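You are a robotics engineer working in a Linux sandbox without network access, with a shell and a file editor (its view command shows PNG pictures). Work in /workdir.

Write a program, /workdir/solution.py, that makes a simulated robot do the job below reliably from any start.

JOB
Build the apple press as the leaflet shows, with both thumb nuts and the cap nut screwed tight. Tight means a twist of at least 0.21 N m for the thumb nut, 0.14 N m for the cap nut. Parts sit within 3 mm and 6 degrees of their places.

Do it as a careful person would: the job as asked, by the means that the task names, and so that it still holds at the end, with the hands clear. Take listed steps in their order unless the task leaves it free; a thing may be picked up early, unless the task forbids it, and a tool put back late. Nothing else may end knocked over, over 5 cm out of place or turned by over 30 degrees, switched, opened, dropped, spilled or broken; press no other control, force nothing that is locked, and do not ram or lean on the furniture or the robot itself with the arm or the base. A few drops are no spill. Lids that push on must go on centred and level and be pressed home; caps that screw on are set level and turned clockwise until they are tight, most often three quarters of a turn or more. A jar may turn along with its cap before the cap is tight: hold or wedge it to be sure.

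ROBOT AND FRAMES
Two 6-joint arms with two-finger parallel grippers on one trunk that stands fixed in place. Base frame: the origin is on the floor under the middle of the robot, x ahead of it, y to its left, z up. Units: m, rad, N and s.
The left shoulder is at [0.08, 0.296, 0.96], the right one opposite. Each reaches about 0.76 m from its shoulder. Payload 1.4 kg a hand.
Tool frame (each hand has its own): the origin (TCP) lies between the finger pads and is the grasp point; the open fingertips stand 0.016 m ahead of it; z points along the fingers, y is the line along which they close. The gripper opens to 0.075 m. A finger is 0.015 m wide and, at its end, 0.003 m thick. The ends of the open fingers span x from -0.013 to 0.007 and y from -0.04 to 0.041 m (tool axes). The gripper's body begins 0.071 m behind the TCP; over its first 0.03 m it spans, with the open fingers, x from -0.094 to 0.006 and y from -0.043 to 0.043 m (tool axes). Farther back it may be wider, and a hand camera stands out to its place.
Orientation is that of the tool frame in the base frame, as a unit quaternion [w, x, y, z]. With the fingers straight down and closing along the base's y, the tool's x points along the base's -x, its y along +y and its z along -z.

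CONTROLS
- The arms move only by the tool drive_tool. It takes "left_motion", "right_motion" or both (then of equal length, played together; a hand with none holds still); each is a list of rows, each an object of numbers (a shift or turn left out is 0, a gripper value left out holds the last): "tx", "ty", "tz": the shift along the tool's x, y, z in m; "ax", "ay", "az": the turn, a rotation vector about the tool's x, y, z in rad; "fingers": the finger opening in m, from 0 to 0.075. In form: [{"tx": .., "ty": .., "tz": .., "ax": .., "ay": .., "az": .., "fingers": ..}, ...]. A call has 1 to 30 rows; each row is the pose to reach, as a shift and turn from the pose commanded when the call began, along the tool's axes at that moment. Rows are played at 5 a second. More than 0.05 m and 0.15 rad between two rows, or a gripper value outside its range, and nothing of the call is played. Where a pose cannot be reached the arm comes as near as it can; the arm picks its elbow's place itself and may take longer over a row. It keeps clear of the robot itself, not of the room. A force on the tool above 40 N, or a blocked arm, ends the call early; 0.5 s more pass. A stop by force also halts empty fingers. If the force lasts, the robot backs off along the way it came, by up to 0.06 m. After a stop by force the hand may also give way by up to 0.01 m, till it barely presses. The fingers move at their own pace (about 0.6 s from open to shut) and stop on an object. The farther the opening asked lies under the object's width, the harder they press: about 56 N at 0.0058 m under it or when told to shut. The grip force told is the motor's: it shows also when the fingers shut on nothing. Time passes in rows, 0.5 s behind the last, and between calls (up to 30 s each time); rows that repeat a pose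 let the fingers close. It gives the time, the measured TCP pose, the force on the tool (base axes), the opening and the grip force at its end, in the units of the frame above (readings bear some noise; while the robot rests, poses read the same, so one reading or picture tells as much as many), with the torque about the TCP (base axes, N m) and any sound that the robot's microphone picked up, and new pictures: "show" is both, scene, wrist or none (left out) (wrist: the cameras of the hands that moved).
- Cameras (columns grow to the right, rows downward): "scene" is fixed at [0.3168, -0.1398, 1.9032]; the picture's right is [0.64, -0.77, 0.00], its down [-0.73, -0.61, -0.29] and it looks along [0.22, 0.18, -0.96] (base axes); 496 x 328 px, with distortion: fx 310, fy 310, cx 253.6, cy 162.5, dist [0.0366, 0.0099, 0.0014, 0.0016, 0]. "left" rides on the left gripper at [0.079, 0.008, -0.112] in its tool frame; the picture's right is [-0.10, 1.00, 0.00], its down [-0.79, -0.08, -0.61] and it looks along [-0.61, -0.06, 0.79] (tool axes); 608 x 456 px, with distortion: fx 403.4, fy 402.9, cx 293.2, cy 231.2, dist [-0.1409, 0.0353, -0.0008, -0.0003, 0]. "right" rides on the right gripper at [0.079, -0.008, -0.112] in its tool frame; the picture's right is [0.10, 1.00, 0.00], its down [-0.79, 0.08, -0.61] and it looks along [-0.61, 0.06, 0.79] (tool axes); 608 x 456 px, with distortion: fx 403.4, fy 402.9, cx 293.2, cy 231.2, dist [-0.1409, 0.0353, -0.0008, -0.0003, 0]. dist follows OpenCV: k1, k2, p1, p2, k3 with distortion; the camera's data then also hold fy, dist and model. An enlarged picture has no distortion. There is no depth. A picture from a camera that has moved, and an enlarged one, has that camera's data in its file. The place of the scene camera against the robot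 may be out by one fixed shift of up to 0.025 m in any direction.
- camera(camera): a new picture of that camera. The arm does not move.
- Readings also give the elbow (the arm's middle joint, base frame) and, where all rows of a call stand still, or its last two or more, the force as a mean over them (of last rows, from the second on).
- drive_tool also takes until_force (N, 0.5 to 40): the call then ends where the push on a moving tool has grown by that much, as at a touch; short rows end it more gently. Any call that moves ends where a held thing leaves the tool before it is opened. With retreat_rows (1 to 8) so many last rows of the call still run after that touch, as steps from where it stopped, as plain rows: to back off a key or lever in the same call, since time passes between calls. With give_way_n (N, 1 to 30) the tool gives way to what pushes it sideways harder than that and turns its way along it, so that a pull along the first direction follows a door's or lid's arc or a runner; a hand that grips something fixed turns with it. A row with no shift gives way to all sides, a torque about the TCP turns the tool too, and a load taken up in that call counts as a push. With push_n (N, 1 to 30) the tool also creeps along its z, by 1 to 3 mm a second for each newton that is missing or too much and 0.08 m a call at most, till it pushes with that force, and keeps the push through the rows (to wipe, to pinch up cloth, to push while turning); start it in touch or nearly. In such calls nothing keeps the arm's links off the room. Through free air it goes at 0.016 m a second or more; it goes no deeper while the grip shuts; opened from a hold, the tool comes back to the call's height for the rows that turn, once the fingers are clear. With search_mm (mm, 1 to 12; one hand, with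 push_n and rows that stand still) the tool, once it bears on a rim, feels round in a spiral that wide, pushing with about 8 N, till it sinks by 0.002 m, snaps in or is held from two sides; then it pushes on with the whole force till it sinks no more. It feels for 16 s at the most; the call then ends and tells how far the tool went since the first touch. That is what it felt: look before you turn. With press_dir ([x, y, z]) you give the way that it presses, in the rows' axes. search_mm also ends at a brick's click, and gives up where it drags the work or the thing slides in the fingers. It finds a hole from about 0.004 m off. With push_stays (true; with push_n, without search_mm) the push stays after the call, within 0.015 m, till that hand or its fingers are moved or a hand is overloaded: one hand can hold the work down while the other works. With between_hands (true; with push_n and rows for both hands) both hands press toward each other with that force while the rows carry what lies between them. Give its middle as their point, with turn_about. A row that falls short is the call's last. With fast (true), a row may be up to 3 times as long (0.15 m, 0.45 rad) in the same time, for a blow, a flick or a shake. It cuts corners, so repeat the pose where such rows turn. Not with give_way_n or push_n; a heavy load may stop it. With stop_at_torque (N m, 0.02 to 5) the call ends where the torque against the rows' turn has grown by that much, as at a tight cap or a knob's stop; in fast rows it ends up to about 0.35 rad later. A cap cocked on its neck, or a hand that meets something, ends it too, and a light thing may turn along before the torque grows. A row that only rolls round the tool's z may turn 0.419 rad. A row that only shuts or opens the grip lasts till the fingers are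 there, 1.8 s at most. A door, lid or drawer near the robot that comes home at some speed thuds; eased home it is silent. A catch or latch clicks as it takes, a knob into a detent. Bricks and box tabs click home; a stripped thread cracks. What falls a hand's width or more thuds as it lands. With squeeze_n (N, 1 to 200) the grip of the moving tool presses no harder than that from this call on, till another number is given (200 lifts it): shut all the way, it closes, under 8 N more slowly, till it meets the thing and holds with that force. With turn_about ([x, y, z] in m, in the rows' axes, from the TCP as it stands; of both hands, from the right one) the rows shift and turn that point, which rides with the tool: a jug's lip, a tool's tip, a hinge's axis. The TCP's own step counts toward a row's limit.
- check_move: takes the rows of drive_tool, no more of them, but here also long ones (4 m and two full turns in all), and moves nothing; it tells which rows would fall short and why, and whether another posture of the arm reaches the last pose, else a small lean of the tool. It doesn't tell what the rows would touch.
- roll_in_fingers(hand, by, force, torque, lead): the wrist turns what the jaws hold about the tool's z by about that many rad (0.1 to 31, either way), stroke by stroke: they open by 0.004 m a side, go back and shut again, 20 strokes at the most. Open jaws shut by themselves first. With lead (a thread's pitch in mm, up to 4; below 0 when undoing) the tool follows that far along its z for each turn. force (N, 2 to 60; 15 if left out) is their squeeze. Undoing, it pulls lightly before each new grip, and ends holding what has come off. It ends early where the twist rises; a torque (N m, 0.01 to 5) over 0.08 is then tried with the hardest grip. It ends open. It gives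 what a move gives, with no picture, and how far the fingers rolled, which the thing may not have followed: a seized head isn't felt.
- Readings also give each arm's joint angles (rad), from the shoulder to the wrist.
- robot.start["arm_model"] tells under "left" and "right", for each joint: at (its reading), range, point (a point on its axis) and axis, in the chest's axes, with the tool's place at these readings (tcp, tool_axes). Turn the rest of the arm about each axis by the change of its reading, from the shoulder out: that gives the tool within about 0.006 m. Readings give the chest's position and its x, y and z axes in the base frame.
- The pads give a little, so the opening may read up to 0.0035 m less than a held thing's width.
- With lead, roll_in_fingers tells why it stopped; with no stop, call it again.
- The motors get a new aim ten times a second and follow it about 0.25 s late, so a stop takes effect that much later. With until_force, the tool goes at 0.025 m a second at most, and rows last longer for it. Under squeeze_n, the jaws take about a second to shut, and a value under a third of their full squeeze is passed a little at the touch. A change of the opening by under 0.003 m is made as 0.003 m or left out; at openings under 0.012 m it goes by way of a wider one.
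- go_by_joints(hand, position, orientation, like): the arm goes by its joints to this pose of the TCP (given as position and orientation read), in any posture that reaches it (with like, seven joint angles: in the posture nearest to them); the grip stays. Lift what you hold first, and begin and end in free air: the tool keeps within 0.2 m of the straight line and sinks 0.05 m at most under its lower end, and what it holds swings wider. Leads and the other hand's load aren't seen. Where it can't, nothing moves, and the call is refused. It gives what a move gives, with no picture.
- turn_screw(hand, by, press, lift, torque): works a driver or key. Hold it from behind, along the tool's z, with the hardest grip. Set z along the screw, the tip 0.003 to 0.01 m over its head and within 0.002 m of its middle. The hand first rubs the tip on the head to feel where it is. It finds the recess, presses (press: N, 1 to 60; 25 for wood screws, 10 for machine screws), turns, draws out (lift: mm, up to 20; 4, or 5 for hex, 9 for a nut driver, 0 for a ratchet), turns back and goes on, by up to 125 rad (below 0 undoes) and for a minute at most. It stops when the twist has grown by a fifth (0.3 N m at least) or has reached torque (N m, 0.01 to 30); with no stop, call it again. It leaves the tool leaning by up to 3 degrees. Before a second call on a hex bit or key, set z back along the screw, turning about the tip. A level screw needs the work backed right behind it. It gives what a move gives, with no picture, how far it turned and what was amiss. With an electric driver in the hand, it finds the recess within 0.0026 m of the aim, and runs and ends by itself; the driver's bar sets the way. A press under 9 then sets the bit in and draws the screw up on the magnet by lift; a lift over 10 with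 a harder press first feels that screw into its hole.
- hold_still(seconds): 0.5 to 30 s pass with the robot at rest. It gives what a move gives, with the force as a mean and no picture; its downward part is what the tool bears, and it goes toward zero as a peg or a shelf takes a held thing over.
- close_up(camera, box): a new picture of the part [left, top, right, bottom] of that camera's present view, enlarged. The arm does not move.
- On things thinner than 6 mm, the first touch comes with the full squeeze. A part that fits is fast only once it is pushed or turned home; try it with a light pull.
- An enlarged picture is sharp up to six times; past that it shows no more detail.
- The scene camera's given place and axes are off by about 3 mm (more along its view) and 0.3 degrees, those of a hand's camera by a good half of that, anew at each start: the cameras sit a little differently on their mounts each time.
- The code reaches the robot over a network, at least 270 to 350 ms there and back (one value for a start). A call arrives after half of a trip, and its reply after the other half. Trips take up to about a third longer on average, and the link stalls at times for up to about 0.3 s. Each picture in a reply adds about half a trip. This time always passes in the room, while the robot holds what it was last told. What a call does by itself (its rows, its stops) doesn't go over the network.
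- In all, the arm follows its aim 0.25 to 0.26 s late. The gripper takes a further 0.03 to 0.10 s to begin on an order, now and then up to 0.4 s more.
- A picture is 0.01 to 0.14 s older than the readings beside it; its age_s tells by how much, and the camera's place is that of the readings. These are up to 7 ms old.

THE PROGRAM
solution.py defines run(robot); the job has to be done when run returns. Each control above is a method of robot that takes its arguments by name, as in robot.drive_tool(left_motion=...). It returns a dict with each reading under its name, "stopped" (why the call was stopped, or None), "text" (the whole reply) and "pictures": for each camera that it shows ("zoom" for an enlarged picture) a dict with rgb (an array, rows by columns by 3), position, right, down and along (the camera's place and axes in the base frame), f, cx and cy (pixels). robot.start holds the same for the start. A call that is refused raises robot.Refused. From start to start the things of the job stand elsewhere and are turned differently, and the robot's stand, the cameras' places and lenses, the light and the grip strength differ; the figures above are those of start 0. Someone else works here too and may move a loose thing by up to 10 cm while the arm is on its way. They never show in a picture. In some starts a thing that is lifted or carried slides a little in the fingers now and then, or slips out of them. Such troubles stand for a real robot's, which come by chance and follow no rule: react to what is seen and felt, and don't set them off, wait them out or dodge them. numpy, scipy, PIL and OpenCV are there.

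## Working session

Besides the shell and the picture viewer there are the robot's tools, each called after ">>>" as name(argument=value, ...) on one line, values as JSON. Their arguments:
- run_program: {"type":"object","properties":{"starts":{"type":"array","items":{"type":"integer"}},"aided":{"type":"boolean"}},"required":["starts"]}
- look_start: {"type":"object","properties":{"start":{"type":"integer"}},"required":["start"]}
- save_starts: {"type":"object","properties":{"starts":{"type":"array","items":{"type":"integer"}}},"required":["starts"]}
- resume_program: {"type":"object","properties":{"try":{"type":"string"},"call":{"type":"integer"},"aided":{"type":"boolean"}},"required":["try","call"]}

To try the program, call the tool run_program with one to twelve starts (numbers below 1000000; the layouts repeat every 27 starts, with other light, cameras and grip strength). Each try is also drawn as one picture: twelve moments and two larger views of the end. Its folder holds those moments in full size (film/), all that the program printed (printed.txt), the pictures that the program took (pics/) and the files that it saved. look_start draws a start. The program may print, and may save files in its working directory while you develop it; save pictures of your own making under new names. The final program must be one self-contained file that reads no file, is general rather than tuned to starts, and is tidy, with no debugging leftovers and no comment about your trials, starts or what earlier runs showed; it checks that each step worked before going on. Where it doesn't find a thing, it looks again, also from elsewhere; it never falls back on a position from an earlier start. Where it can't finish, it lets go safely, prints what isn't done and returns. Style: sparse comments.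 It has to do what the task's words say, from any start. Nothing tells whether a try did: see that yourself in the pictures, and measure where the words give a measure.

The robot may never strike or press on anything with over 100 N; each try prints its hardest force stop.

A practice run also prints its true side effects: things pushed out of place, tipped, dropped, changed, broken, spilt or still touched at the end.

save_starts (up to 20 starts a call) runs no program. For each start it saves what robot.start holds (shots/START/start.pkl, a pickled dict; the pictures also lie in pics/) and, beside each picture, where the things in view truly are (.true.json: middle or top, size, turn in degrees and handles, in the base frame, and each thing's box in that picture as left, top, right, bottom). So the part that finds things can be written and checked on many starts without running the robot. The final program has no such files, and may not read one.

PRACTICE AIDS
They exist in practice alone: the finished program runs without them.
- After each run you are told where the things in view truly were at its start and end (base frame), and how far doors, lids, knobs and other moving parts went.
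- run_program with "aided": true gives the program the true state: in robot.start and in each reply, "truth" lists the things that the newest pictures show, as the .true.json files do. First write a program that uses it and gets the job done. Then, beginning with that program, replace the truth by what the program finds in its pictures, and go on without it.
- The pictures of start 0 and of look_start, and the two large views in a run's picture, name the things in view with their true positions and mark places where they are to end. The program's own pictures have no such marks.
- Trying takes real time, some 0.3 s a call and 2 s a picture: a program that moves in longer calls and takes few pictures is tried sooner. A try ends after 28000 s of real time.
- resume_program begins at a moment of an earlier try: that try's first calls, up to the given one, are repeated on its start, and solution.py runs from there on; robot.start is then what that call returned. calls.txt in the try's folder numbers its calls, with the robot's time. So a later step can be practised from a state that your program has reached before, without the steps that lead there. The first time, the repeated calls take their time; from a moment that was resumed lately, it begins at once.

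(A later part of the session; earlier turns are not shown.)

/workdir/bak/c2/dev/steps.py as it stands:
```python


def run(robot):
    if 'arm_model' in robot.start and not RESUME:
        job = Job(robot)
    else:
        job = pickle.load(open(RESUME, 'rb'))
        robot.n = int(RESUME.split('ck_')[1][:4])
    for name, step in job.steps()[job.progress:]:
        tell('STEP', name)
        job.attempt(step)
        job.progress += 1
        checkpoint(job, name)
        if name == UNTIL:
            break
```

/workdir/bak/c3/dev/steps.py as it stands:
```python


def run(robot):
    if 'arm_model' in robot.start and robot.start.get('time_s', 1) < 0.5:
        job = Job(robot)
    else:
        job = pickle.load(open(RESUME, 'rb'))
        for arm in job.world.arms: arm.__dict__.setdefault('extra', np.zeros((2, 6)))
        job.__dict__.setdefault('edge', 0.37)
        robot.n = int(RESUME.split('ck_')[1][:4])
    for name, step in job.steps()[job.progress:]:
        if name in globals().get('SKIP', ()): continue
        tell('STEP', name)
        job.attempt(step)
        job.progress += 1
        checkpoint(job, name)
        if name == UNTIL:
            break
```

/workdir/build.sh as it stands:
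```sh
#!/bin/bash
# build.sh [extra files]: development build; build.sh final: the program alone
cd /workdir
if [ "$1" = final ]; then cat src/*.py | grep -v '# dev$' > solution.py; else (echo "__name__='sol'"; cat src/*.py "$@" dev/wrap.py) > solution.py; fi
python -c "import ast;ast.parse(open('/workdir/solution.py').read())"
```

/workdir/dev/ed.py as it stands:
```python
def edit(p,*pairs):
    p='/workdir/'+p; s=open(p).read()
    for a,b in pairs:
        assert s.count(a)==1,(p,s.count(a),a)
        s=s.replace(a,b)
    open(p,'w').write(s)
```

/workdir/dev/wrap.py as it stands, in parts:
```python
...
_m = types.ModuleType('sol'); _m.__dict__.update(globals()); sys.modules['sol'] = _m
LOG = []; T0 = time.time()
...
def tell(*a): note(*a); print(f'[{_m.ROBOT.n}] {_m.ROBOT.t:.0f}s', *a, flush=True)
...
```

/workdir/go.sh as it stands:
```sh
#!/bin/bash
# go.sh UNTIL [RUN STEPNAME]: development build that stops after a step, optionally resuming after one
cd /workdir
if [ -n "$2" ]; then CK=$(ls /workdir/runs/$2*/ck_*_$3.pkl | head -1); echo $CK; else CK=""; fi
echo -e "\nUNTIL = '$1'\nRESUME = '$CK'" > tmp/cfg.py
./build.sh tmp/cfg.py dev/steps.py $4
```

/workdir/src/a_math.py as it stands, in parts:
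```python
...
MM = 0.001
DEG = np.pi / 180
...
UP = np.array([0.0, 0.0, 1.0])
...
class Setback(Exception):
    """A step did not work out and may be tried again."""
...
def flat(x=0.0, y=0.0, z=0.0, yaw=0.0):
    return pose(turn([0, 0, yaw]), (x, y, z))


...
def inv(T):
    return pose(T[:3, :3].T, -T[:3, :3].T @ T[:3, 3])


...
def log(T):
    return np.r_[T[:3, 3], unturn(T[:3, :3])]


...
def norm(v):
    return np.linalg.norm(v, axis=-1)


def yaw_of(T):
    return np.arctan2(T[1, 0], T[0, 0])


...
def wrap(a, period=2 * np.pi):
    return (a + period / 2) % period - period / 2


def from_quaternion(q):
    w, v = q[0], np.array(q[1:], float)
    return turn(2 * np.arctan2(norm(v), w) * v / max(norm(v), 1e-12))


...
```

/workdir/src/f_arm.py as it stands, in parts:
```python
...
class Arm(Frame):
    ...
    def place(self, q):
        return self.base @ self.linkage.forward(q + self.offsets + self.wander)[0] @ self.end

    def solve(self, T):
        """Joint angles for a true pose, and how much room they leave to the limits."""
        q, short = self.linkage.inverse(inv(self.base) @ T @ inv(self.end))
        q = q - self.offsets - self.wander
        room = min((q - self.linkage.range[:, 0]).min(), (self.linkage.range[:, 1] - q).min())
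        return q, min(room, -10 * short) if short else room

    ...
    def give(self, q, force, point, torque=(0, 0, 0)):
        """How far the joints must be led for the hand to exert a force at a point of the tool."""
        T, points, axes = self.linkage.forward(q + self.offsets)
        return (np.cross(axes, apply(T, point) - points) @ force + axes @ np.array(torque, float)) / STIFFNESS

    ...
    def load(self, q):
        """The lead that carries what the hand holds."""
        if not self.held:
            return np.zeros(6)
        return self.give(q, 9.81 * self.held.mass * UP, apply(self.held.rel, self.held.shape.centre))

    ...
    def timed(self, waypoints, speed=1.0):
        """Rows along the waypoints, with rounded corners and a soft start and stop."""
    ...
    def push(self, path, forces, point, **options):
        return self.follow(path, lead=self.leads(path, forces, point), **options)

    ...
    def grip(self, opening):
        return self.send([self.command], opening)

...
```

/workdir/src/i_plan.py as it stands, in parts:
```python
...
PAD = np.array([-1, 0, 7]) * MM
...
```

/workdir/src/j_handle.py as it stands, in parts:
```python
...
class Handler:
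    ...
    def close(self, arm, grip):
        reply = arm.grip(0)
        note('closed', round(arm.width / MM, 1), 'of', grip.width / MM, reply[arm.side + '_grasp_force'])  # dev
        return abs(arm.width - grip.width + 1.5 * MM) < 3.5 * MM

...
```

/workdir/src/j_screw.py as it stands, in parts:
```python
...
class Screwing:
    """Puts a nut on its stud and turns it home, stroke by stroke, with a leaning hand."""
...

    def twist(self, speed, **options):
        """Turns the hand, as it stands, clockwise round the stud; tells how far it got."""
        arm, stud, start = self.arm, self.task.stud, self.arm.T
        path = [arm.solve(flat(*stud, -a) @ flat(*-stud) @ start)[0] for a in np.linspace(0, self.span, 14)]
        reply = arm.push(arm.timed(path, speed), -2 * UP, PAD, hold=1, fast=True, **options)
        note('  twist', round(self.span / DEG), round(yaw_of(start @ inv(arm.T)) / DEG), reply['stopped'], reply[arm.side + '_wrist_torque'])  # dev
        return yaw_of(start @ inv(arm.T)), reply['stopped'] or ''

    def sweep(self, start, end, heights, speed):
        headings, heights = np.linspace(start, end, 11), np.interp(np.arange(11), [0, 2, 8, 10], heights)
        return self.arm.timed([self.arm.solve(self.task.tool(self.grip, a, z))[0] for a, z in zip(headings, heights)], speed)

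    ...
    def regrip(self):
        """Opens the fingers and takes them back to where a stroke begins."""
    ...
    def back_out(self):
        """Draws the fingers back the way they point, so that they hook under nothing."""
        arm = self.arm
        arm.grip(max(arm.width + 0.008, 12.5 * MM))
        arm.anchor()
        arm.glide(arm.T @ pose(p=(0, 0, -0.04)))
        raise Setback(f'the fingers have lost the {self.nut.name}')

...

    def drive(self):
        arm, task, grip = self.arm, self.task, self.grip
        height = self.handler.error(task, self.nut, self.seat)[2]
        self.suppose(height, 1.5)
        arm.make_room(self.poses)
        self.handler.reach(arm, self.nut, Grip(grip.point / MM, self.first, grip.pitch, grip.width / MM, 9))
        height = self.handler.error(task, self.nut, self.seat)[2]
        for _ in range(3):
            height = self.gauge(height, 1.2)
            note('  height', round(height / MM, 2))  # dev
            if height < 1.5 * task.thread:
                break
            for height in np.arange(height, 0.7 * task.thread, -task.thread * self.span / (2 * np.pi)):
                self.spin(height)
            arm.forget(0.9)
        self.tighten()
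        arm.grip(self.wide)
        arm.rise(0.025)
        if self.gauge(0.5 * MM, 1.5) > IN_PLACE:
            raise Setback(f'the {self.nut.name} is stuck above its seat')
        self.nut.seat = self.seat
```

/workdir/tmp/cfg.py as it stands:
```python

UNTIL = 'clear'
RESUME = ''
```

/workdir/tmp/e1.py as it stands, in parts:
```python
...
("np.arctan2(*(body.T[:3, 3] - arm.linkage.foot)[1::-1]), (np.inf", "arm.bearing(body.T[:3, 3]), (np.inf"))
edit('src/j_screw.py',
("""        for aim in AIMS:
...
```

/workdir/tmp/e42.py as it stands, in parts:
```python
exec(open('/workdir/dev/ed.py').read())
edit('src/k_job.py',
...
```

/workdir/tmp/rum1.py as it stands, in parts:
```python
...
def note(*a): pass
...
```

```bash
cd /workdir/tmp/w1; cat > ../tq2.py <<'EOF'
import sys; args = sys.argv[1:]; sys.argv = sys.argv[:1]
exec(open('/workdir/dev/off.py').read())
for d in sorted(sum([glob.glob(f'/workdir/runs/{a}*') for a in args], [])):
    try: LOG, _ = pickle.load(open(d + '/log.pkl', 'rb'))
    except Exception: continue
    line = ''; last = -99; stand = None; first = {}
    for i, (name, kw, r, _) in enumerate(LOG):
        for t in r.get('truth') or []:
            if t['name'] == 'press stand': stand = t['yaw']
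        if 'stop_at_torque' in kw and 'refused' not in r:
            side = 'left' if 'left_motion' in kw else 'right'
            p = np.array(r[side + '_position'])
            def near(tr):
                c = [t for t in (tr or []) if 'nut' in t['name'] and norm(np.array(t['centre']) - p) < 0.04]
                return c[0] if c else None
            a, b = near(LOG[i - 1][2].get('truth')), near(r.get('truth'))
            if not (a and b): continue
            R0, R1 = (from_quaternion(x[side + '_orientation']) for x in (LOG[i - 1][2], r))
            hand = -yaw_of(R1 @ R0.T) / DEG
            if i - last > 12: line += f'\n  {d[-11:]} {side[0]} {b["name"][:3]} y{b["centre"][1]:+.2f} pitch {np.arccos(-R1[2,2]) / DEG:.0f}:'
            last = i
            if r['stopped']: line += f' | {hand:.0f}/{round(wrap(a["yaw"] - b["yaw"] - 90, 360) + 90)} >{(b["yaw"] - stand) % 360:.0f} z{b["foot_top_z"][0] * 1000:.0f} tz{r[side + "_wrist_torque"][2]:.2f}'
    print(line, end='')
EOF
timeout 550 python ../tq2.py 039_; grep -l "stop_at_torque" /workdir/runs/0[12]*/calls.txt | head -30
```

```text
  039_start55 r thu y-0.11 pitch 43: | 105/105 >153 z944 tz-0.10 | 101/102 >171 z943 tz-0.37 | 22/10 >162 z943 tz-0.52
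  039_start55 l thu y+0.08 pitch 49: | 107/103 >297 z944 tz-0.07 | 118/118 >182 z943 tz-0.07 | 67/53 >131 z943 tz-0.42 | 11/1 >130 z943 tz-0.24
  039_start57 r thu y-0.09 pitch 48: | 100/98 >200 z943 tz-0.38 | 18/8 >192 z943 tz-0.40
  039_start57 l thu y+0.11 pitch 47: | 115/116 >139 z944 tz-0.17 | 89/94 >164 z943 tz-0.69 | 4/2 >164 z943 tz-0.16
  039_start61 r thu y-0.10 pitch 47: | 116/103 >184 z943 tz-0.40 | 7/8 >177 z943 tz-0.38
  039_start61 l thu y+0.09 pitch 49: | 69/60 >154 z943 tz-0.62 | 12/3 >152 z943 tz-0.33
  039_start67 r thu y-0.10 pitch 46: | 28/30 >180 z943 tz-0.60 | 4/5 >178 z943 tz-0.34
  039_start67 l thu y+0.09 pitch 50: | 30/20 >155 z943 tz-0.32 | 24/16 >142 z943 tz-0.30
  039_start68 r thu y-0.11 pitch 47: | 31/30 >183 z943 tz-0.40 | 9/10 >175 z943 tz-0.65
  039_start68 l thu y+0.08 pitch 49: | 106/98 >203 z943 tz-0.36 | 14/12 >194 z943 tz-0.38
  039_start69 r thu y-0.10 pitch 47: | 117/117 >281 z944 tz-0.09 | 61/43 >113 z943 tz-0.62 | 4/2 >113 z943 tz-0.31
  039_start69 l thu y+0.09 pitch 50: | 119/114 >207 z943 tz-0.21 | 27/15 >193 z943 tz-0.24
  039_start70 r thu y-0.11 pitch 41: | 110/108 >195 z943 tz-0.37 | 3/3 >193 z943 tz-0.40
  039_start70 l thu y+0.08 pitch 54: | 105/106 >34 z944 tz-0.12 | 113/108 >291 z943 tz-0.09 | 126/128 >168 z943 tz-0.24 | 8/7 >161 z943 tz-0.52
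  039_start72 r thu y-0.12 pitch 37: | 123/120 >183 z943 tz-0.31 | 12/9 >175 z943 tz-0.52
  039_start72 l thu y+0.07 pitch 54: | 109/110 >221 z945 tz-0.06 | 24/25 >213 z943 tz-0.13 | 42/43 >171 z943 tz-0.47 | 5/5 >166 z943 tz-0.57
  039_start74 r thu y-0.12 pitch 44: | 120/122 >221 z943 tz-0.28 | 5/7 >214 z943 tz-0.28
  039_start74 l thu y+0.07 pitch 56: | 116/115 >352 z944 tz-0.10 | 110/111 >245 z943 tz-0.11 | 61/57 >197 z943 tz-0.53 | 5/3 >195 z943 tz-0.41
  039_start76 r thu y-0.08 pitch 57: | 109/107 >294 z944 tz-0.11 | 61/47 >145 z943 tz-0.33 | 2/1 >144 z943 tz-0.21
  039_start76 l thu y+0.11 pitch 42: | 25/15 >128 z943 tz-0.50 | 3/4 >125 z943 tz-0.24
  039_start77 r thu y-0.12 pitch 42: | 125/125 >198 z943 tz-0.30 | 8/7 >191 z943 tz-0.39
  039_start77 l thu y+0.07 pitch 57: | 118/117 >306 z943 tz-0.12 | 115/105 >205 z943 tz-0.37 | 8/9 >196 z943 tz-0.19
```

```bash
cd /workdir; for r in runs/041_*; do echo == $r; grep -E "STEP (nut|cap|clear)|twist" $r/notes.txt | tr -d '[],' | awk '/STEP/{if(l)print l; l=$4; next} /twist/{l=l" | "$5($0~/torque/?"T":"")" "$NF} END{print l}' | grep -v clear| cut -c1-330; done; grep -m3 -A1 "torque" runs/041_start107/notes.txt | cut -c1-400
```

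```text
== runs/041_start100
nut1 | 129 0.16 | 130 0.09 | 122T -0.35 | 7T -0.6
nut2 | 59 0.16 | 122T -0.13 | 130 0.09 | 112T -0.09 | 109T -0.42 | 15T -0.34
cap | 69 0.12 | 109 0.13 | 109 0.09 | 109 0.1 | 109 0.13 | 62T -0.31 | 6T -0.25 | 7T -0.26 | 4T -0.31
== runs/041_start101
nut1 | 129 0.11 | 130 0.12 | 123T -0.29 | 3T -0.41
nut2 | 69 0.16 | 113T -0.11 | 129 0.08 | 84T -0.39 | 17T -0.47
cap | 79 0.13 | 109 0.15 | 110 0.12 | 109 0.12 | 67T -0.35 | 11T -0.32 | 12T -0.27 | 10T -0.34
== runs/041_start102
nut1 | 129 0.12 | 129 0.08 | 123T -0.37 | 7T -0.44
nut2 | 129 0.09 | 129 0.11 | 129 0.35 | 21T -0.67 | 6T -0.56
cap | 70 0.12 | 109 0.12 | 76T -0.14 | 109 0.12 | 63T -0.36 | 4T -0.36
== runs/041_start103
nut1 | 109 0.11 | 129 0.09 | 129 0.12 | 129 0.13 | 26T -0.13 | 17T -0.26
nut2 | 129 0.11 | 129 0.1 | 129 0.32 | 21T -0.61 | 5T -0.49
cap | 89 0.09 | 109 0.1 | 109 0.13 | 109 0.13 | 109 0.14 | 58T -0.4 | 4T -0.28 | 36T -0.37 | 11T -0.39
== runs/041_start104
nut1 | 109 0.13 | 129 0.11 | 130 0.13 | 19T -0.36 | 7T -0.46
nut2 | 59 0.14 | 115T -0.07 | 129 0.1 | 118T -0.05 | 129 0.1 | 108T -0.27 | 24T -0.42
cap | 70 0.11 | 109 0.12 | 109 0.09 | 109 0.11 | 52T -0.39 | 11T -0.34 | 14T -0.22 | 11T -0.32
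== runs/041_start105
nut1 | 129 0.11 | 129 0.16 | 129 0.12 | 128 0.45 | 10T -0.67 | 11T -0.66
nut2 | 129 0.12 | 129 0.1 | 129 0.12 | 49T -0.62 | 24T -0.79
cap | 89 0.13 | 94T -0.11 | 109 0.12 | 109 0.13 | 56T -0.3 | 3T -0.33 | 9T -0.32 | 21T -0.37
== runs/041_start106
nut1 | 129 0.11 | 129 0.31 | 15T -0.38 | 9T -0.42
nut2 | 69 0.17 | 122T -0.06 | 129 0.12 | 116T -0.09 | 78T -0.15 | 52T -0.34 | 27T -0.18
cap | 89 0.13 | 109 0.15 | 109 0.14 | 104T -0.3 | 15T -0.26 | 23T -0.28 | 16T -0.39
== runs/041_start107
nut1 | 109 0.09 | 129 0.08 | 129 0.17 | 116T -0.35 | 7T -0.35
nut2 | 49 0.12 | 129 0.13 | 129 0.11 | 129 0.08 | 21T -0.12 | 115T -0.31 | 27T -0.76
cap | 89 0.12 | 99T -0.07 | 109 0.11 | 109 0.09 | 62T -0.37 | 4T -0.3 | 4T -0.34 | 4T -0.29
== runs/041_start108
nut1 | 89 0.13 | 129 0.1 | 129 0.12 | 120T -0.33 | 7T -0.49
nut2 | 129 0.1 | 129 0.1 | 129 0.17 | 29T -0.56 | 2T -0.32
cap | 70 0.15 | 109 0.09 | 110 0.12 | 110 0.1 | 75T -0.32 | 29T -0.34
== runs/041_start109
nut1 | 89 0.09 | 129 0.06 | 129 0.09 | 129 0.06 | 129 0.09 | 60T -0.55 | 4T -0.26
nut2 | 89 0.1 | 129 0.11 | 129 0.11 | 129 0.1 | 56T -0.33 | 31T -0.16
cap | 69 0.13 | 89 0.09 | 89 0.11 | 75T -0.29 | 18T -0.24 | 23T -0.17 | 17T -0.22
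== runs/041_start110
nut1 | 109 0.08 | 129 0.12 | 129 0.08 | 17T -0.57 | 17T -0.39
nut2 | 69 0.12 | 108T -0.09 | 129 0.09 | 110T -0.39 | 41T -0.41 | 11T -0.34
cap | 79 0.11 | 109 0.09 | 109 0.11 | 109 0.11 | 109 0.1 | 84T -0.29 | 21T -0.31 | 24T -0.26 | 4T -0.34
== runs/041_start111
nut1 | 109 0.12 | 129 0.09 | 129 0.13 | 15T -0.54 | 14T -0.57
nut2 | 49 0.11 | 129 0.12 | 129 0.14 | 122T -0.11 | 82T -0.56 | 6T -0.42
cap | 89 0.12 | 109 0.09 | 109 0.12 | 109 0.1 | 47T -0.36 | 14T -0.35 | 20T -0.29 | 5T -0.3
[471] 1019s   drive_tool: stopped in row 13 (right hand): the torque grew by the amount asked; the commanded pose is now the measured one stopped in row 13 (right hand): the torque grew by the amount asked; the commanded pose is now the measured one
[471] 1019s   twist 130 116 stopped in row 13 (right hand): the torque grew by the amount asked; the commanded pose is now the measured one [-0.21, 0.13, -0.35]
[472] 1021s   drive_tool: None right hand out of reach, approached as far as the arm can: row 1 (row 1: the arm can't take that pose from this posture; short by 0.0 m and 0.052 rad)
--
[476] 1029s   drive_tool: stopped in row 4 (right hand): the torque grew by the amount asked; the commanded pose is now the measured one stopped in row 4 (right hand): the torque grew by the amount asked; the commanded pose is now the measured one
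[476] 1029s   twist 130 7 stopped in row 4 (right hand): the torque grew by the amount asked; the commanded pose is now the measured one [-0.02, 0.07, -0.35]
```

```bash
cd /workdir; cat > dev/ramp.py <<'EOF'


def tighten(self):
    arm = self.arm; high = 0
    for _ in range(8):
        self.handler.close(arm, self.grip)
        stud, start = self.task.stud, arm.T
        line = f'ramp {self.nut.name} {arm.side} pitch {self.grip.pitch / DEG:.0f}:'
        angles = np.arange(0, self.span + 0.01, 8 * DEG)
        for a0, a1 in zip(angles, angles[1:]):
            path = [arm.solve(flat(*stud, -a) @ flat(*-stud) @ start)[0] for a in np.linspace(a0, a1, 4)[1:]]
            r = arm.push(np.array(path), -2 * UP, PAD, hold=3)
            t = [t for t in r.get('truth', []) if 'nut' in t['name'] and norm(np.array(t['centre']) - stud) < 0.03]
            tz = r[arm.side + '_wrist_torque'][2]
            line += f' {yaw_of(start @ inv(arm.T)) / DEG:.0f}/{t[0]["yaw"] if t else 0:.0f}/{tz:.2f}' + ('!' if r['stopped'] else '') + (' SOUND' if 'crack' in r['text'] else '')
            high += tz > 0.3
            if high > 5: break
        tell(line, r[arm.side + '_grasp_force'])
        if high > 5: return
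        self.regrip()
Screwing.tighten = tighten
EOF
./go.sh clear 041_start103 beam dev/ramp.py
```

```text
/workdir/runs/041_start103/ck_0367_beam.pkl
```

>>> resume_program(try="041_start103", call=367, aided=true)

```text
start 103: the program ran to its end; ended at 1720 s after 383 calls; force stops 0; side effects: none; picture: runs/042_start103/film.png
truly, at the start (base frame, m): press stand middle [0.616, 0.031, 0.846], turned -90.0 degrees; socket ring middle [0.67, -0.177, 0.75], turned -85.0 degrees; oak stave middle [0.444, 0.381, 0.805], turned -93.0 degrees; oak stave middle [0.514, 0.377, 0.805], turned -93.0 degrees; oak stave middle [0.442, 0.331, 0.805], turned -93.0 degrees; oak stave middle [0.512, 0.327, 0.805], turned -93.0 degrees; oak stave middle [0.509, 0.277, 0.805], turned -93.0 degrees; oak stave middle [0.439, 0.281, 0.805], turned -93.0 degrees; oak stave middle [0.436, 0.231, 0.805], turned -93.0 degrees; oak stave middle [0.506, 0.227, 0.805], turned -93.0 degrees; basket hoop middle [0.656, -0.352, 0.753], turned -80.0 degrees; pressing plate middle [0.439, -0.143, 0.774], turned -102.0 degrees; press beam middle [0.766, 0.31, 0.808], turned -82.0 degrees; hand wheel middle [0.448, -0.29, 0.747], turned -81.0 degrees; thumb nut middle [0.534, -0.169, 0.748], turned -108.0 degrees; thumb nut middle [0.54, -0.22, 0.748], turned -90.0 degrees
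truly, at the end (base frame, m): press stand middle [0.484, 0.008, 0.846], turned -85.0 degrees; socket ring middle [0.496, 0.01, 0.79], turned -85.0 degrees; oak stave middle [0.459, -0.034, 0.835], turned -130.0 degrees; oak stave middle [0.539, -0.026, 0.835], turned 140.0 degrees; oak stave middle [0.439, 0.005, 0.835], turned -175.0 degrees; oak stave middle [0.501, -0.047, 0.835], turned -85.0 degrees; oak stave middle [0.452, 0.046, 0.835], turned -40.0 degrees; oak stave middle [0.491, 0.066, 0.835], turned -86.0 degrees; oak stave middle [0.552, 0.015, 0.835], turned -176.0 degrees; basket hoop middle [0.496, 0.009, 0.887], turned 4.0 degrees; pressing plate middle [0.496, 0.009, 0.835], turned -97.0 degrees; press beam middle [0.496, 0.009, 0.943], turned -86.0 degrees; hand wheel middle [0.496, 0.008, 0.982], turned 2.0 degrees; thumb nut middle [0.488, 0.107, 0.951], turned 39.0 degrees; thumb nut middle [0.504, -0.089, 0.951], turned 69.0 degrees; cap nut middle [0.496, 0.009, 1.001], turned 124.0 degrees
[445] 1008s ramp thumb nut right pitch 48: 8/-7/0.11 16/-15/0.12 24/-23/0.12 32/-31/0.14 39/-38/0.16 47/-46/0.16 56/-55/0.15 64/-63/0.13 71/-71/0.13 79/-79/0.16 87/-86/0.13 96/-95/0.17 104/-103/0.12 112/-111/0.17 119/-119/0.14 127/-126/0.09 55.1
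[464] 1047s ramp thumb nut right pitch 48: 8/-127/0.09 15/-134/0.11 24/-142/0.11 32/-150/0.13 39/-158/0.17 47/-166/0.17 55/-174/0.13 63/178/0.16 72/170/0.11 80/162/0.14 87/154/0.11 95/146/0.16 103/139/0.13 111/130/0.10 119/122/0.03 128/114/0.11 54.8
[477] 1073s ramp thumb nut right pitch 48: 8/112/0.11 15/105/0.12 24/96/0.17 31/89/0.24 39/81/0.44 46/75/0.61 53/71/0.84 61/69/0.74 70/69/0.53 78/69/0.37 55.0
[562] 1296s ramp thumb nut left pitch 40: 8/-57/0.10 16/-66/0.12 23/-73/0.11 31/-81/0.13 39/-89/0.15 47/-97/0.15 55/-105/0.11 63/-113/0.12 72/-121/0.15 79/-129/0.11 87/-137/0.15 95/-144/0.13 103/-153/0.15 111/-160/0.15 119/-169/0.15 127/-176/0.11 55.2
[582] 1337s ramp thumb nut left pitch 40: 8/176/0.10 16/168/0.10 24/161/0.13 31/153/0.13 40/145/0.15 48/137/0.12 55/130/0.12 64/122/0.13 72/114/0.13 80/106/0.18 87/99/0.14 95/91/0.12 104/83/0.14 111/75/0.10 120/68/0.14 127/60/0.28 55.1
[593] 1359s ramp thumb nut left pitch 40: 7/58/0.16 15/54/0.37 22/49/0.57 29/43/0.66 37/39/0.75 45/39/0.64 54/39/0.30 61/38/0.71 52.9
[710] 1640s ramp cap nut right pitch 55: 8/0/0.12 16/0/0.13 24/0/0.14 32/0/0.15 40/0/0.12 48/0/0.13 56/0/0.14 64/0/0.12 71/0/0.11 79/0/0.15 88/0/0.17 96/0/0.15 103/0/0.10 54.9
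[727] 1674s ramp cap nut right pitch 55: 8/0/0.09 16/0/0.14 24/0/0.13 32/0/0.15 40/0/0.14 47/0/0.12 55/0/0.16 63/0/0.13 71/0/0.17 80/0/0.18 88/0/0.20 95/0/0.16 103/0/0.19 55.6
[741] 1702s ramp cap nut right pitch 55: 8/0/0.09 16/0/0.15 24/0/0.14 31/0/0.24 39/0/0.27 47/0/0.38 54/0/0.51 61/0/0.82 70/0/0.56 79/0/0.33 86/0/0.60 55.2
[750] 1720s END clear real 3387
```

```bash
cd /workdir; cat > tmp/e43.py <<'EOF'
exec(open('/workdir/dev/ed.py').read())
s = open('/workdir/src/j_screw.py').read()
a = s[s.index('    def twist('):s.index('    def sweep(')]
b = s[s.index('    def tighten('):s.index('    def drive(')]
edit('src/j_screw.py',
(a, '''    def circling(self, start, angles):
        stud = self.task.stud
        return np.array([self.arm.solve(flat(*stud, -angle) @ flat(*-stud) @ start)[0] for angle in angles])

    def twist(self, speed, **options):
        """Turns the hand, as it stands, clockwise round the stud; tells why it stopped."""
        arm = self.arm
        start = arm.T  # dev
        path = arm.timed(self.circling(arm.T, np.linspace(0, self.span, 14)), speed)
        reply = arm.push(path, -2 * UP, PAD, hold=1, fast=True, **options)
        note('  twist', round(self.span / DEG), round(yaw_of(start @ inv(arm.T)) / DEG), reply['stopped'], reply[arm.side + '_wrist_torque'])  # dev
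        return reply['stopped'] or ''

'''),
(b, '''    def proves_tight(self):
        """Turns on in small steps and reads the twist at rest, to which the wrist's friction adds up to 0.2 N m."""
        arm, start, firm = self.arm, self.arm.T, 0
        for angle in np.arange(0, self.span, 7 * DEG):
            reply = arm.push(self.circling(start, angle + np.linspace(0, 7 * DEG, 4)[1:]), -2 * UP, PAD, hold=3)
            excess = reply[arm.side + '_wrist_torque'][2] - self.task.torque
            note('  proof', round(yaw_of(start @ inv(arm.T)) / DEG), reply[arm.side + '_wrist_torque'][2])  # dev
            firm += excess > 0.15
            if excess > 0.27 or firm > 3:
                return True
            if reply['stopped'] or (angle > 25 * DEG and not firm):
                break
        return False

    def tighten(self):
        """Turns till the twist stops the hand, and then measures it."""
        snug = False
        for _ in range(int(12 * np.pi / self.span)):
            if not self.handler.close(self.arm, self.grip):
                self.back_out()
            if snug and self.proves_tight():
                return
            snug = not snug and 'torque' in self.twist(2, stop_at_torque=self.task.torque + 0.14)
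            if self.arm.width < self.grip.width / 2:
                self.back_out()
            self.regrip()
        raise Setback(f'the {self.nut.name} does not get tight')

'''))
EOF
python tmp/e43.py; ./go.sh clear 041_start103 beam; grep -n -B12 -A6 "above 40\|force on" runs/041_start110/notes.txt | cut -c1-260 | head -60
```

```text
/workdir/runs/041_start103/ck_0367_beam.pkl
76-[32] 68s   proposal cap nut 0.2 [ 0.451 -0.287]
77-[32] 68s   proposal cap nut 0.16 [ 0.462 -0.279]
78-[32] 68s   proposal cap nut 0.15 [ 0.43  -0.423]
79-[33] 68s   check cap nut q=0.75 s=0.1 share=1.00 -0.04
80-[33] 68s   see right f1693 cap nut: n=246 q=0.75 s=0.1 ok [0.0, -0.0, 0.0, 0.0, -0.1, -0.0] 0.19s
81-[33] 68s STEP stand
82-[35] 79s   see left f403 stand: n=312 q=0.71 s=0.8 ok [-0.6, 1.2, 0.2, 0.1, 0.0, 0.0] 0.23s
83-[37] 82s   see left f403 stand: n=281 q=0.68 s=1.9 ok [0.7, -0.7, 0.1, -0.0, 0.2, -0.0] 0.21s
84-[38] 85s reach miss [-0.1 -0.6  1.6] [0.1, -0.1, -0.1]
85-[39] 86s closed 26.9 of 27.0 57.0
86-[40] 92s   drive_tool: None left hand out of reach, approached as far as the arm can: row 24 (row 24: the arm would meet the robot's body; short by 0.007 m and 0.0 rad)
87-[40] 92s hauled [-21.8, -3.5, 23.7, -0.9, -0.2, 0.1] [26.0, -7.6, 0.0]
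88:[42] 95s   drive_tool: stopped in row 1 (left hand): the force on the tool passed its limit at 40 N (the readings are from after the stop); the commanded pose is now the measured one stopped in row 1 (left hand): the force on the tool passed its limit at 40
89-[45] 98s   see left f403 stand: n=201 q=0.71 s=2.5 ok [-3.9, 4.0, -1.5, -0.3, -0.3, 1.6] 0.40s
90-[45] 98s stand at [529.2, -28.5, 739.9, -0.0, -0.0, -99.0] wanted [491.2, -19.1, 740.0, 0.0, 0.0, -100.7]
91-[47] 102s   see left f403 stand: n=307 q=0.73 s=1.9 ok [0.8, -0.6, 0.3, 0.3, 0.0, -0.0] 0.28s
92-[48] 105s reach miss [1.  0.2 2.2] [-0.0, -0.1, -0.1]
93-[49] 106s closed 26.9 of 27.0 56.8
94-[50] 111s hauled [-12.9, -2.2, 4.4, 0.1, -3.1, -0.5] [10.2, -7.5, -0.6]
```

```bash
cd /workdir/tmp/w1; cat > ../c11.py <<'EOF'
import sys; args = sys.argv[1:]; sys.argv = sys.argv[:1]
exec(open('/workdir/dev/off.py').read())
LOG, _ = pickle.load(open(glob.glob(f'/workdir/runs/{args[0]}*')[0] + '/log.pkl', 'rb')); s = args[3]
for i in range(int(args[1]), int(args[2]) + 1):
    name, kw, r, dt = LOG[i]
    rows = kw.get(s + '_motion')
    print(i, name, rows and len(rows), rows and {k: round(v, 3) for k, v in rows[-1].items()}, f'{dt:.1f}s')
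    if s + '_position' in r: print('    ', r[s + '_position'], r[s + '_contact_force'], r[s + '_grip_width'], r['stopped'], r[s + '_joint angles'])
EOF
python ../c11.py 041_start110 38 50 left; grep -h "hauled" /workdir/runs/041*/notes.txt; grep -c "out of reach" /workdir/runs/041*/notes.txt; grep -h "out of reach" /workdir/runs/041*/notes.txt | sed 's/.*: row [0-9]* (row [0-9]*: //; s/;.*//' | sort | uniq -c
```

```text
38 drive_tool 7 {'tx': 0.015, 'ty': -0.001, 'tz': 0.018, 'ax': -0.001, 'ay': -0.001, 'az': 0.009} 2.0s
     [0.525, -0.0451, 0.79] [0.1, -1.2, 4.1] 0.0411 None [0.71, 1.035, 0.0, 1.115, 0.433, 1.95, 0.504]
39 drive_tool 1 {'tx': 0.0, 'ty': 0.0, 'tz': 0.0, 'ax': 0.0, 'ay': 0.0, 'az': 0.0, 'fingers': 0.0} 2.0s
     [0.525, -0.0445, 0.7898] [-1.3, -1.3, 3.9] 0.0269 None [0.71, 1.035, 0.0, 1.115, 0.433, 1.953, 0.504]
40 drive_tool 30 {'tx': 0.177, 'ty': 0.056, 'tz': -0.116, 'ax': 0.017, 'ay': 0.2, 'az': 0.208} 10.0s
     [0.4115, -0.0088, 0.7852] [26.0, -7.6, 0.0] 0.0269 None [0.815, 0.656, 0.0, 1.861, 0.063, 1.958, 0.49]
41 drive_tool 3 {'tx': -0.105, 'ty': -0.016, 'tz': 0.017, 'ax': 0.042, 'ay': -0.237, 'az': -0.119} 3.0s
     [0.4136, -0.0119, 0.7871] [-8.0, 7.8, 16.6] 0.0275 None [0.813, 0.703, 0.0, 1.73, 0.236, 1.958, 0.518]
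42 drive_tool 1 {'tx': 0.0, 'ty': 0.0, 'tz': 0.0, 'ax': 0.0, 'ay': 0.0, 'az': 0.0, 'fingers': 0.041} 1.5s
     [0.4009, -0.0003, 0.7583] [-0.8, -0.3, 2.7] 0.0405 stopped in row 1 (left hand): the force on the tool passed its limit at 40 N (the readings are from after the stop); the commanded pose is now the measured one [0.812, 0.766, 0.0, 1.723, 0.269, 1.943, 0.503]
43 go_by_joints None None 1.0s
     [0.4013, -0.0001, 0.7585] [-0.8, 1.1, 0.5] 0.0405 None [0.812, 0.764, 0.0, 1.723, 0.269, 1.943, 0.503]
44 drive_tool 7 {'tx': -0.031, 'ty': 0.006, 'tz': -0.04, 'ax': 0.01, 'ay': -0.02, 'az': -0.008} 2.2s
     [0.4007, 0.002, 0.7926] [-1.0, -0.4, -4.9] 0.0405 None [0.806, 0.688, 0.0, 1.698, 0.377, 1.934, 0.501]
45 camera None None 3.8s
46 drive_tool 7 {'tx': -0.018, 'ty': -0.003, 'tz': -0.002, 'ax': 0.067, 'ay': 0.162, 'az': -0.083, 'fingers': 0.041} 2.6s
     [0.4209, -0.0101, 0.8253] [-8.4, 7.3, -1.1] 0.0405 None [0.738, 0.733, 0.0, 1.445, 0.627, 1.784, 0.527]
47 camera None None 3.0s
48 drive_tool 8 {'tx': 0.02, 'ty': 0.0, 'tz': 0.035, 'ax': -0.02, 'ay': -0.013, 'az': 0.014} 2.4s
     [0.4197, -0.0121, 0.7926] [1.7, -0.6, 2.6] 0.0405 None [0.745, 0.785, 0.0, 1.496, 0.522, 1.789, 0.527]
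49 drive_tool 1 {'tx': 0.0, 'ty': 0.0, 'tz': 0.0, 'ax': 0.0, 'ay': 0.0, 'az': 0.0, 'fingers': 0.0} 1.8s
     [0.4198, -0.0117, 0.7924] [0.2, 0.7, 4.5] 0.0269 None [0.745, 0.785, 0.0, 1.496, 0.522, 1.791, 0.527]
50 drive_tool 20 {'tx': 0.022, 'ty': 0.001, 'tz': -0.033, 'ax': 0.037, 'ay': -0.041, 'az': 0.018} 7.4s
     [0.3952, -0.0045, 0.7927] [10.2, -7.5, -0.6] 0.0269 None [0.78, 0.672, 0.0, 1.712, 0.37, 1.82, 0.532]
[41] 97s hauled [-13.8, -1.2, 5.3, 1.4, -2.7, 1.6] [10.6, -6.7, -2.4]
[44] 100s hauled [-31.1, -0.7, 27.1, -0.7, -1.6, -1.0] [1.1, -2.6, 0.7]
[54] 119s hauled [-6.0, 0.5, 4.3, 0.2, -2.5, -0.7] [7.7, -3.9, -5.3]
[43] 98s hauled [-4.7, -3.2, 6.7, 0.3, -2.4, -0.5] [6.4, -7.3, 0.2]
[39] 90s hauled [-1.0, -2.1, -1.3, 0.0, -1.3, -0.4] [6.7, -8.2, 0.0]
[41] 96s hauled [-11.8, 0.6, 8.9, 0.6, -1.6, 1.0] [0.8, 0.5, 0.0]
[44] 100s hauled [-21.2, -9.4, 27.3, 1.5, 0.3, 1.1] [25.6, -10.5, -3.9]
[54] 120s hauled [-12.2, 2.3, 4.2, 0.1, -3.2, -0.4] [8.9, -5.1, -2.7]
[36] 83s hauled [-10.6, -3.1, 5.0, -0.1, -3.0, -1.0] [9.0, -7.0, -3.5]
[38] 88s hauled [-20.2, -1.3, 9.8, 0.9, -4.8, 2.4] [13.0, 8.9, -0.5]
[42] 94s hauled [-14.4, -2.4, 5.5, 0.3, -3.6, -0.5] [10.4, -5.7, -1.9]
[39] 88s hauled [-6.7, -5.2, 10.2, -0.1, 2.7, -0.4] [22.8, -7.1, -0.2]
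[40] 92s hauled [-21.8, -3.5, 23.7, -0.9, -0.2, 0.1] [26.0, -7.6, 0.0]
[50] 111s hauled [-12.9, -2.2, 4.4, 0.1, -3.1, -0.5] [10.2, -7.5, -0.6]
[41] 95s hauled [-6.3, -0.1, 4.4, -0.0, -2.1, -0.6] [8.2, -8.4, -1.7]
/workdir/runs/041_start100/notes.txt:2
/workdir/runs/041_start101/notes.txt:1
/workdir/runs/041_start102/notes.txt:0
/workdir/runs/041_start103/notes.txt:1
/workdir/runs/041_start104/notes.txt:1
/workdir/runs/041_start105/notes.txt:2
/workdir/runs/041_start106/notes.txt:1
/workdir/runs/041_start107/notes.txt:3
/workdir/runs/041_start108/notes.txt:1
/workdir/runs/041_start109/notes.txt:2
/workdir/runs/041_start110/notes.txt:3
/workdir/runs/041_start111/notes.txt:2
      5 the arm can't take that pose from this posture
     14 the arm would meet the robot's body
```

```bash
cd /workdir/tmp/w1; cat > ../c12.py <<'EOF'
import sys; args = sys.argv[1:]; sys.argv = sys.argv[:1]
exec(open('/workdir/dev/off.py').read())
for run in ('041_start110', '041_start105', '041_start101'):
    d = '/workdir/runs/' + run
    LOG, MOVES = pickle.load(open(d + '/log.pkl', 'rb'))
    _m.ROBOT = None
    job = pickle.load(open(glob.glob(d + '/ck_*_stand.pkl')[0], 'rb'))
    E = []
    for m in MOVES:
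        arm = getattr(job, m['side']); r = LOG[m['n']][2]; s = m['side']
        if s + '_contact_force' not in r: continue
        est = m['q'] - arm.give(m['q'], np.array(r[s + '_contact_force']), np.zeros(3), r[s + '_wrist_torque'])
        e = (arm.place(est) - arm.place(m['cmd']))[:3, 3] / MM
        if not m['free'] and m['n'] < 60 or 'out of reach' in r['text']: print(run, m['n'], s, 'lead', ((m['cmd'] - m['q']) * 1000).round(), 'est', ((est - m['q']) * 1000).round(), e.round(), 'SHORT' * ('out of reach' in r['text']))
        elif not r['stopped']: E.append(np.r_[(est - m['cmd']) * 1000, e])
    print(np.mean(E, 0).round(1), np.std(E, 0).round(1))
EOF
python ../c12.py; cd /workdir; for r in runs/041*; do awk '/STEP/{s=$4} /out of reach/{print FILENAME, s, $0}' $r/notes.txt | cut -c1-250 | sed 's/hand out of reach, approached as far as the arm can//'; done
```

```text
041_start110 40 left lead [ 72. -95. 202. 158. -49.  38.] est [  63.   56.  116.  539. -140.    7.] [-64.  62. -31.] SHORT
041_start110 50 left lead [  8. -37.  18.  43. -15.  15.] est [  7.  15.  48. 220. -23.  -4.] [-45.  46. -32.] 
041_start110 143 right lead [ -8.  -7.  16. -19. -10.  -9.] est [ -5.   7.  21.  89.  33. -15.] [-26.  -4. -15.] SHORT
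041_start110 190 right lead [ -8.  -6.  17. -21. -10.  -9.] est [ -4.   7.  19.  70.  27. -11.] [-19.  -8. -14.] SHORT
[  0.2  -4.6  -0.2 -23.8   0.5  -0.9   1.3   0.6   9.4] [ 10.8  31.   17.6 199.6  29.   22.2  40.1  26.2  37.4]
041_start105 44 left lead [ 58. -94. 237. 242. -14.  48.] est [ 43.  44. 122. 575. -92.   3.] [-47.  39. -16.] SHORT
041_start105 54 left lead [ 14. -36.  17.  44.  -9.  22.] est [  9.   1.  33. 166.  -9.   8.] [-28.  31. -23.] 
041_start105 189 right lead [ -6.  -8.  17. -18. -11. -11.] est [ -4.   7.  22.  88.  26. -14.] [-25.  -7. -16.] SHORT
[ -0.3  -2.9  -2.  -20.6   2.2  -1.    2.4   0.9   8. ] [ 10.7  30.   15.7 193.5  27.9  20.8  39.6  24.   36.4]
041_start101 44 left lead [0. 0. 0. 0. 0. 0.] est [ -3.   6.  12.  35. -19. -14.] [-10.   9. -10.] SHORT
041_start101 54 left lead [ 10. -34.  17.  36.  -9.  13.] est [ 12. -19.  13.  97. -22.   9.] [-13.   9.  -8.] 
[  0.1  -3.2  -0.2 -19.4   1.6  -0.2   0.8   0.8   7.7] [  9.7  30.3  18.  195.2  27.7  21.6  39.8  25.   37.7]
runs/041_start100/notes.txt stave5 [166] 404s   drive_tool: None right : row 8 (row 8: the arm would meet the robot's body; short by 0.01 m and 0.052 rad)
runs/041_start100/notes.txt nut1 [410] 964s   drive_tool: None right : row 1 (row 1: the arm can't take that pose from this posture; short by 0.0 m and 0.052 rad)
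runs/041_start101/notes.txt stand [44] 100s   drive_tool: stopped in row 27 (left hand): the arm was blocked; the commanded pose is now the measured one left : row 26 (row 26: the arm would meet the 
runs/041_start103/notes.txt nut2 [528] 1243s   drive_tool: None left : row 1 (row 1: the arm can't take that pose from this posture; short by 0.0 m and 0.052 rad)
runs/041_start104/notes.txt stand [41] 96s   drive_tool: stopped in row 26 (left hand): the arm was blocked; the commanded pose is now the measured one left : row 25 (row 25: the arm would meet the r
runs/041_start105/notes.txt stand [44] 100s   drive_tool: None left : row 25 (row 25: the arm would meet the robot's body; short by 0.004 m and 0.0 rad)
runs/041_start105/notes.txt stave5 [189] 424s   drive_tool: None right : row 10 (row 10: the arm would meet the robot's body; short by 0.018 m and 0.087 rad)
runs/041_start106/notes.txt stave5 [177] 402s   drive_tool: None right : row 9 (row 9: the arm would meet the robot's body; short by 0.004 m and 0.017 rad)
runs/041_start107/notes.txt stave5 [197] 431s   drive_tool: None right : row 9 (row 9: the arm would meet the robot's body; short by 0.004 m and 0.017 rad)
runs/041_start107/notes.txt stave8 [282] 593s   drive_tool: None right : row 7 (row 7: the arm would meet the robot's body; short by 0.003 m and 0.017 rad)
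runs/041_start107/notes.txt nut1 [472] 1021s   drive_tool: None right : row 1 (row 1: the arm can't take that pose from this posture; short by 0.0 m and 0.052 rad)
runs/041_start108/notes.txt stave5 [194] 436s   drive_tool: None right : row 9 (row 9: the arm would meet the robot's body; short by 0.018 m and 0.122 rad)
runs/041_start109/notes.txt stand [39] 88s   drive_tool: None left : row 26 (row 26: the arm would meet the robot's body; short by 0.007 m and 0.0 rad)
runs/041_start109/notes.txt stave3 [128] 293s   drive_tool: None right : row 8 (row 8: the arm would meet the robot's body; short by 0.014 m and 0.087 rad)
runs/041_start110/notes.txt stand [40] 92s   drive_tool: None left : row 24 (row 24: the arm would meet the robot's body; short by 0.007 m and 0.0 rad)
runs/041_start110/notes.txt stave3 [143] 320s   drive_tool: None right : row 9 (row 9: the arm would meet the robot's body; short by 0.019 m and 0.087 rad)
runs/041_start110/notes.txt stave5 [190] 408s   drive_tool: None right : row 5 (row 5: the arm would meet the robot's body; short by 0.013 m and 0.017 rad)
runs/041_start111/notes.txt nut2 [584] 1333s   drive_tool: None left : row 1 (row 1: the arm can't take that pose from this posture; short by 0.0 m and 0.052 rad)
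runs/041_start111/notes.txt cap [749] 1705s   drive_tool: None left : row 1 (row 1: the arm can't take that pose from this posture; short by 0.0 m and 0.052 rad)
```

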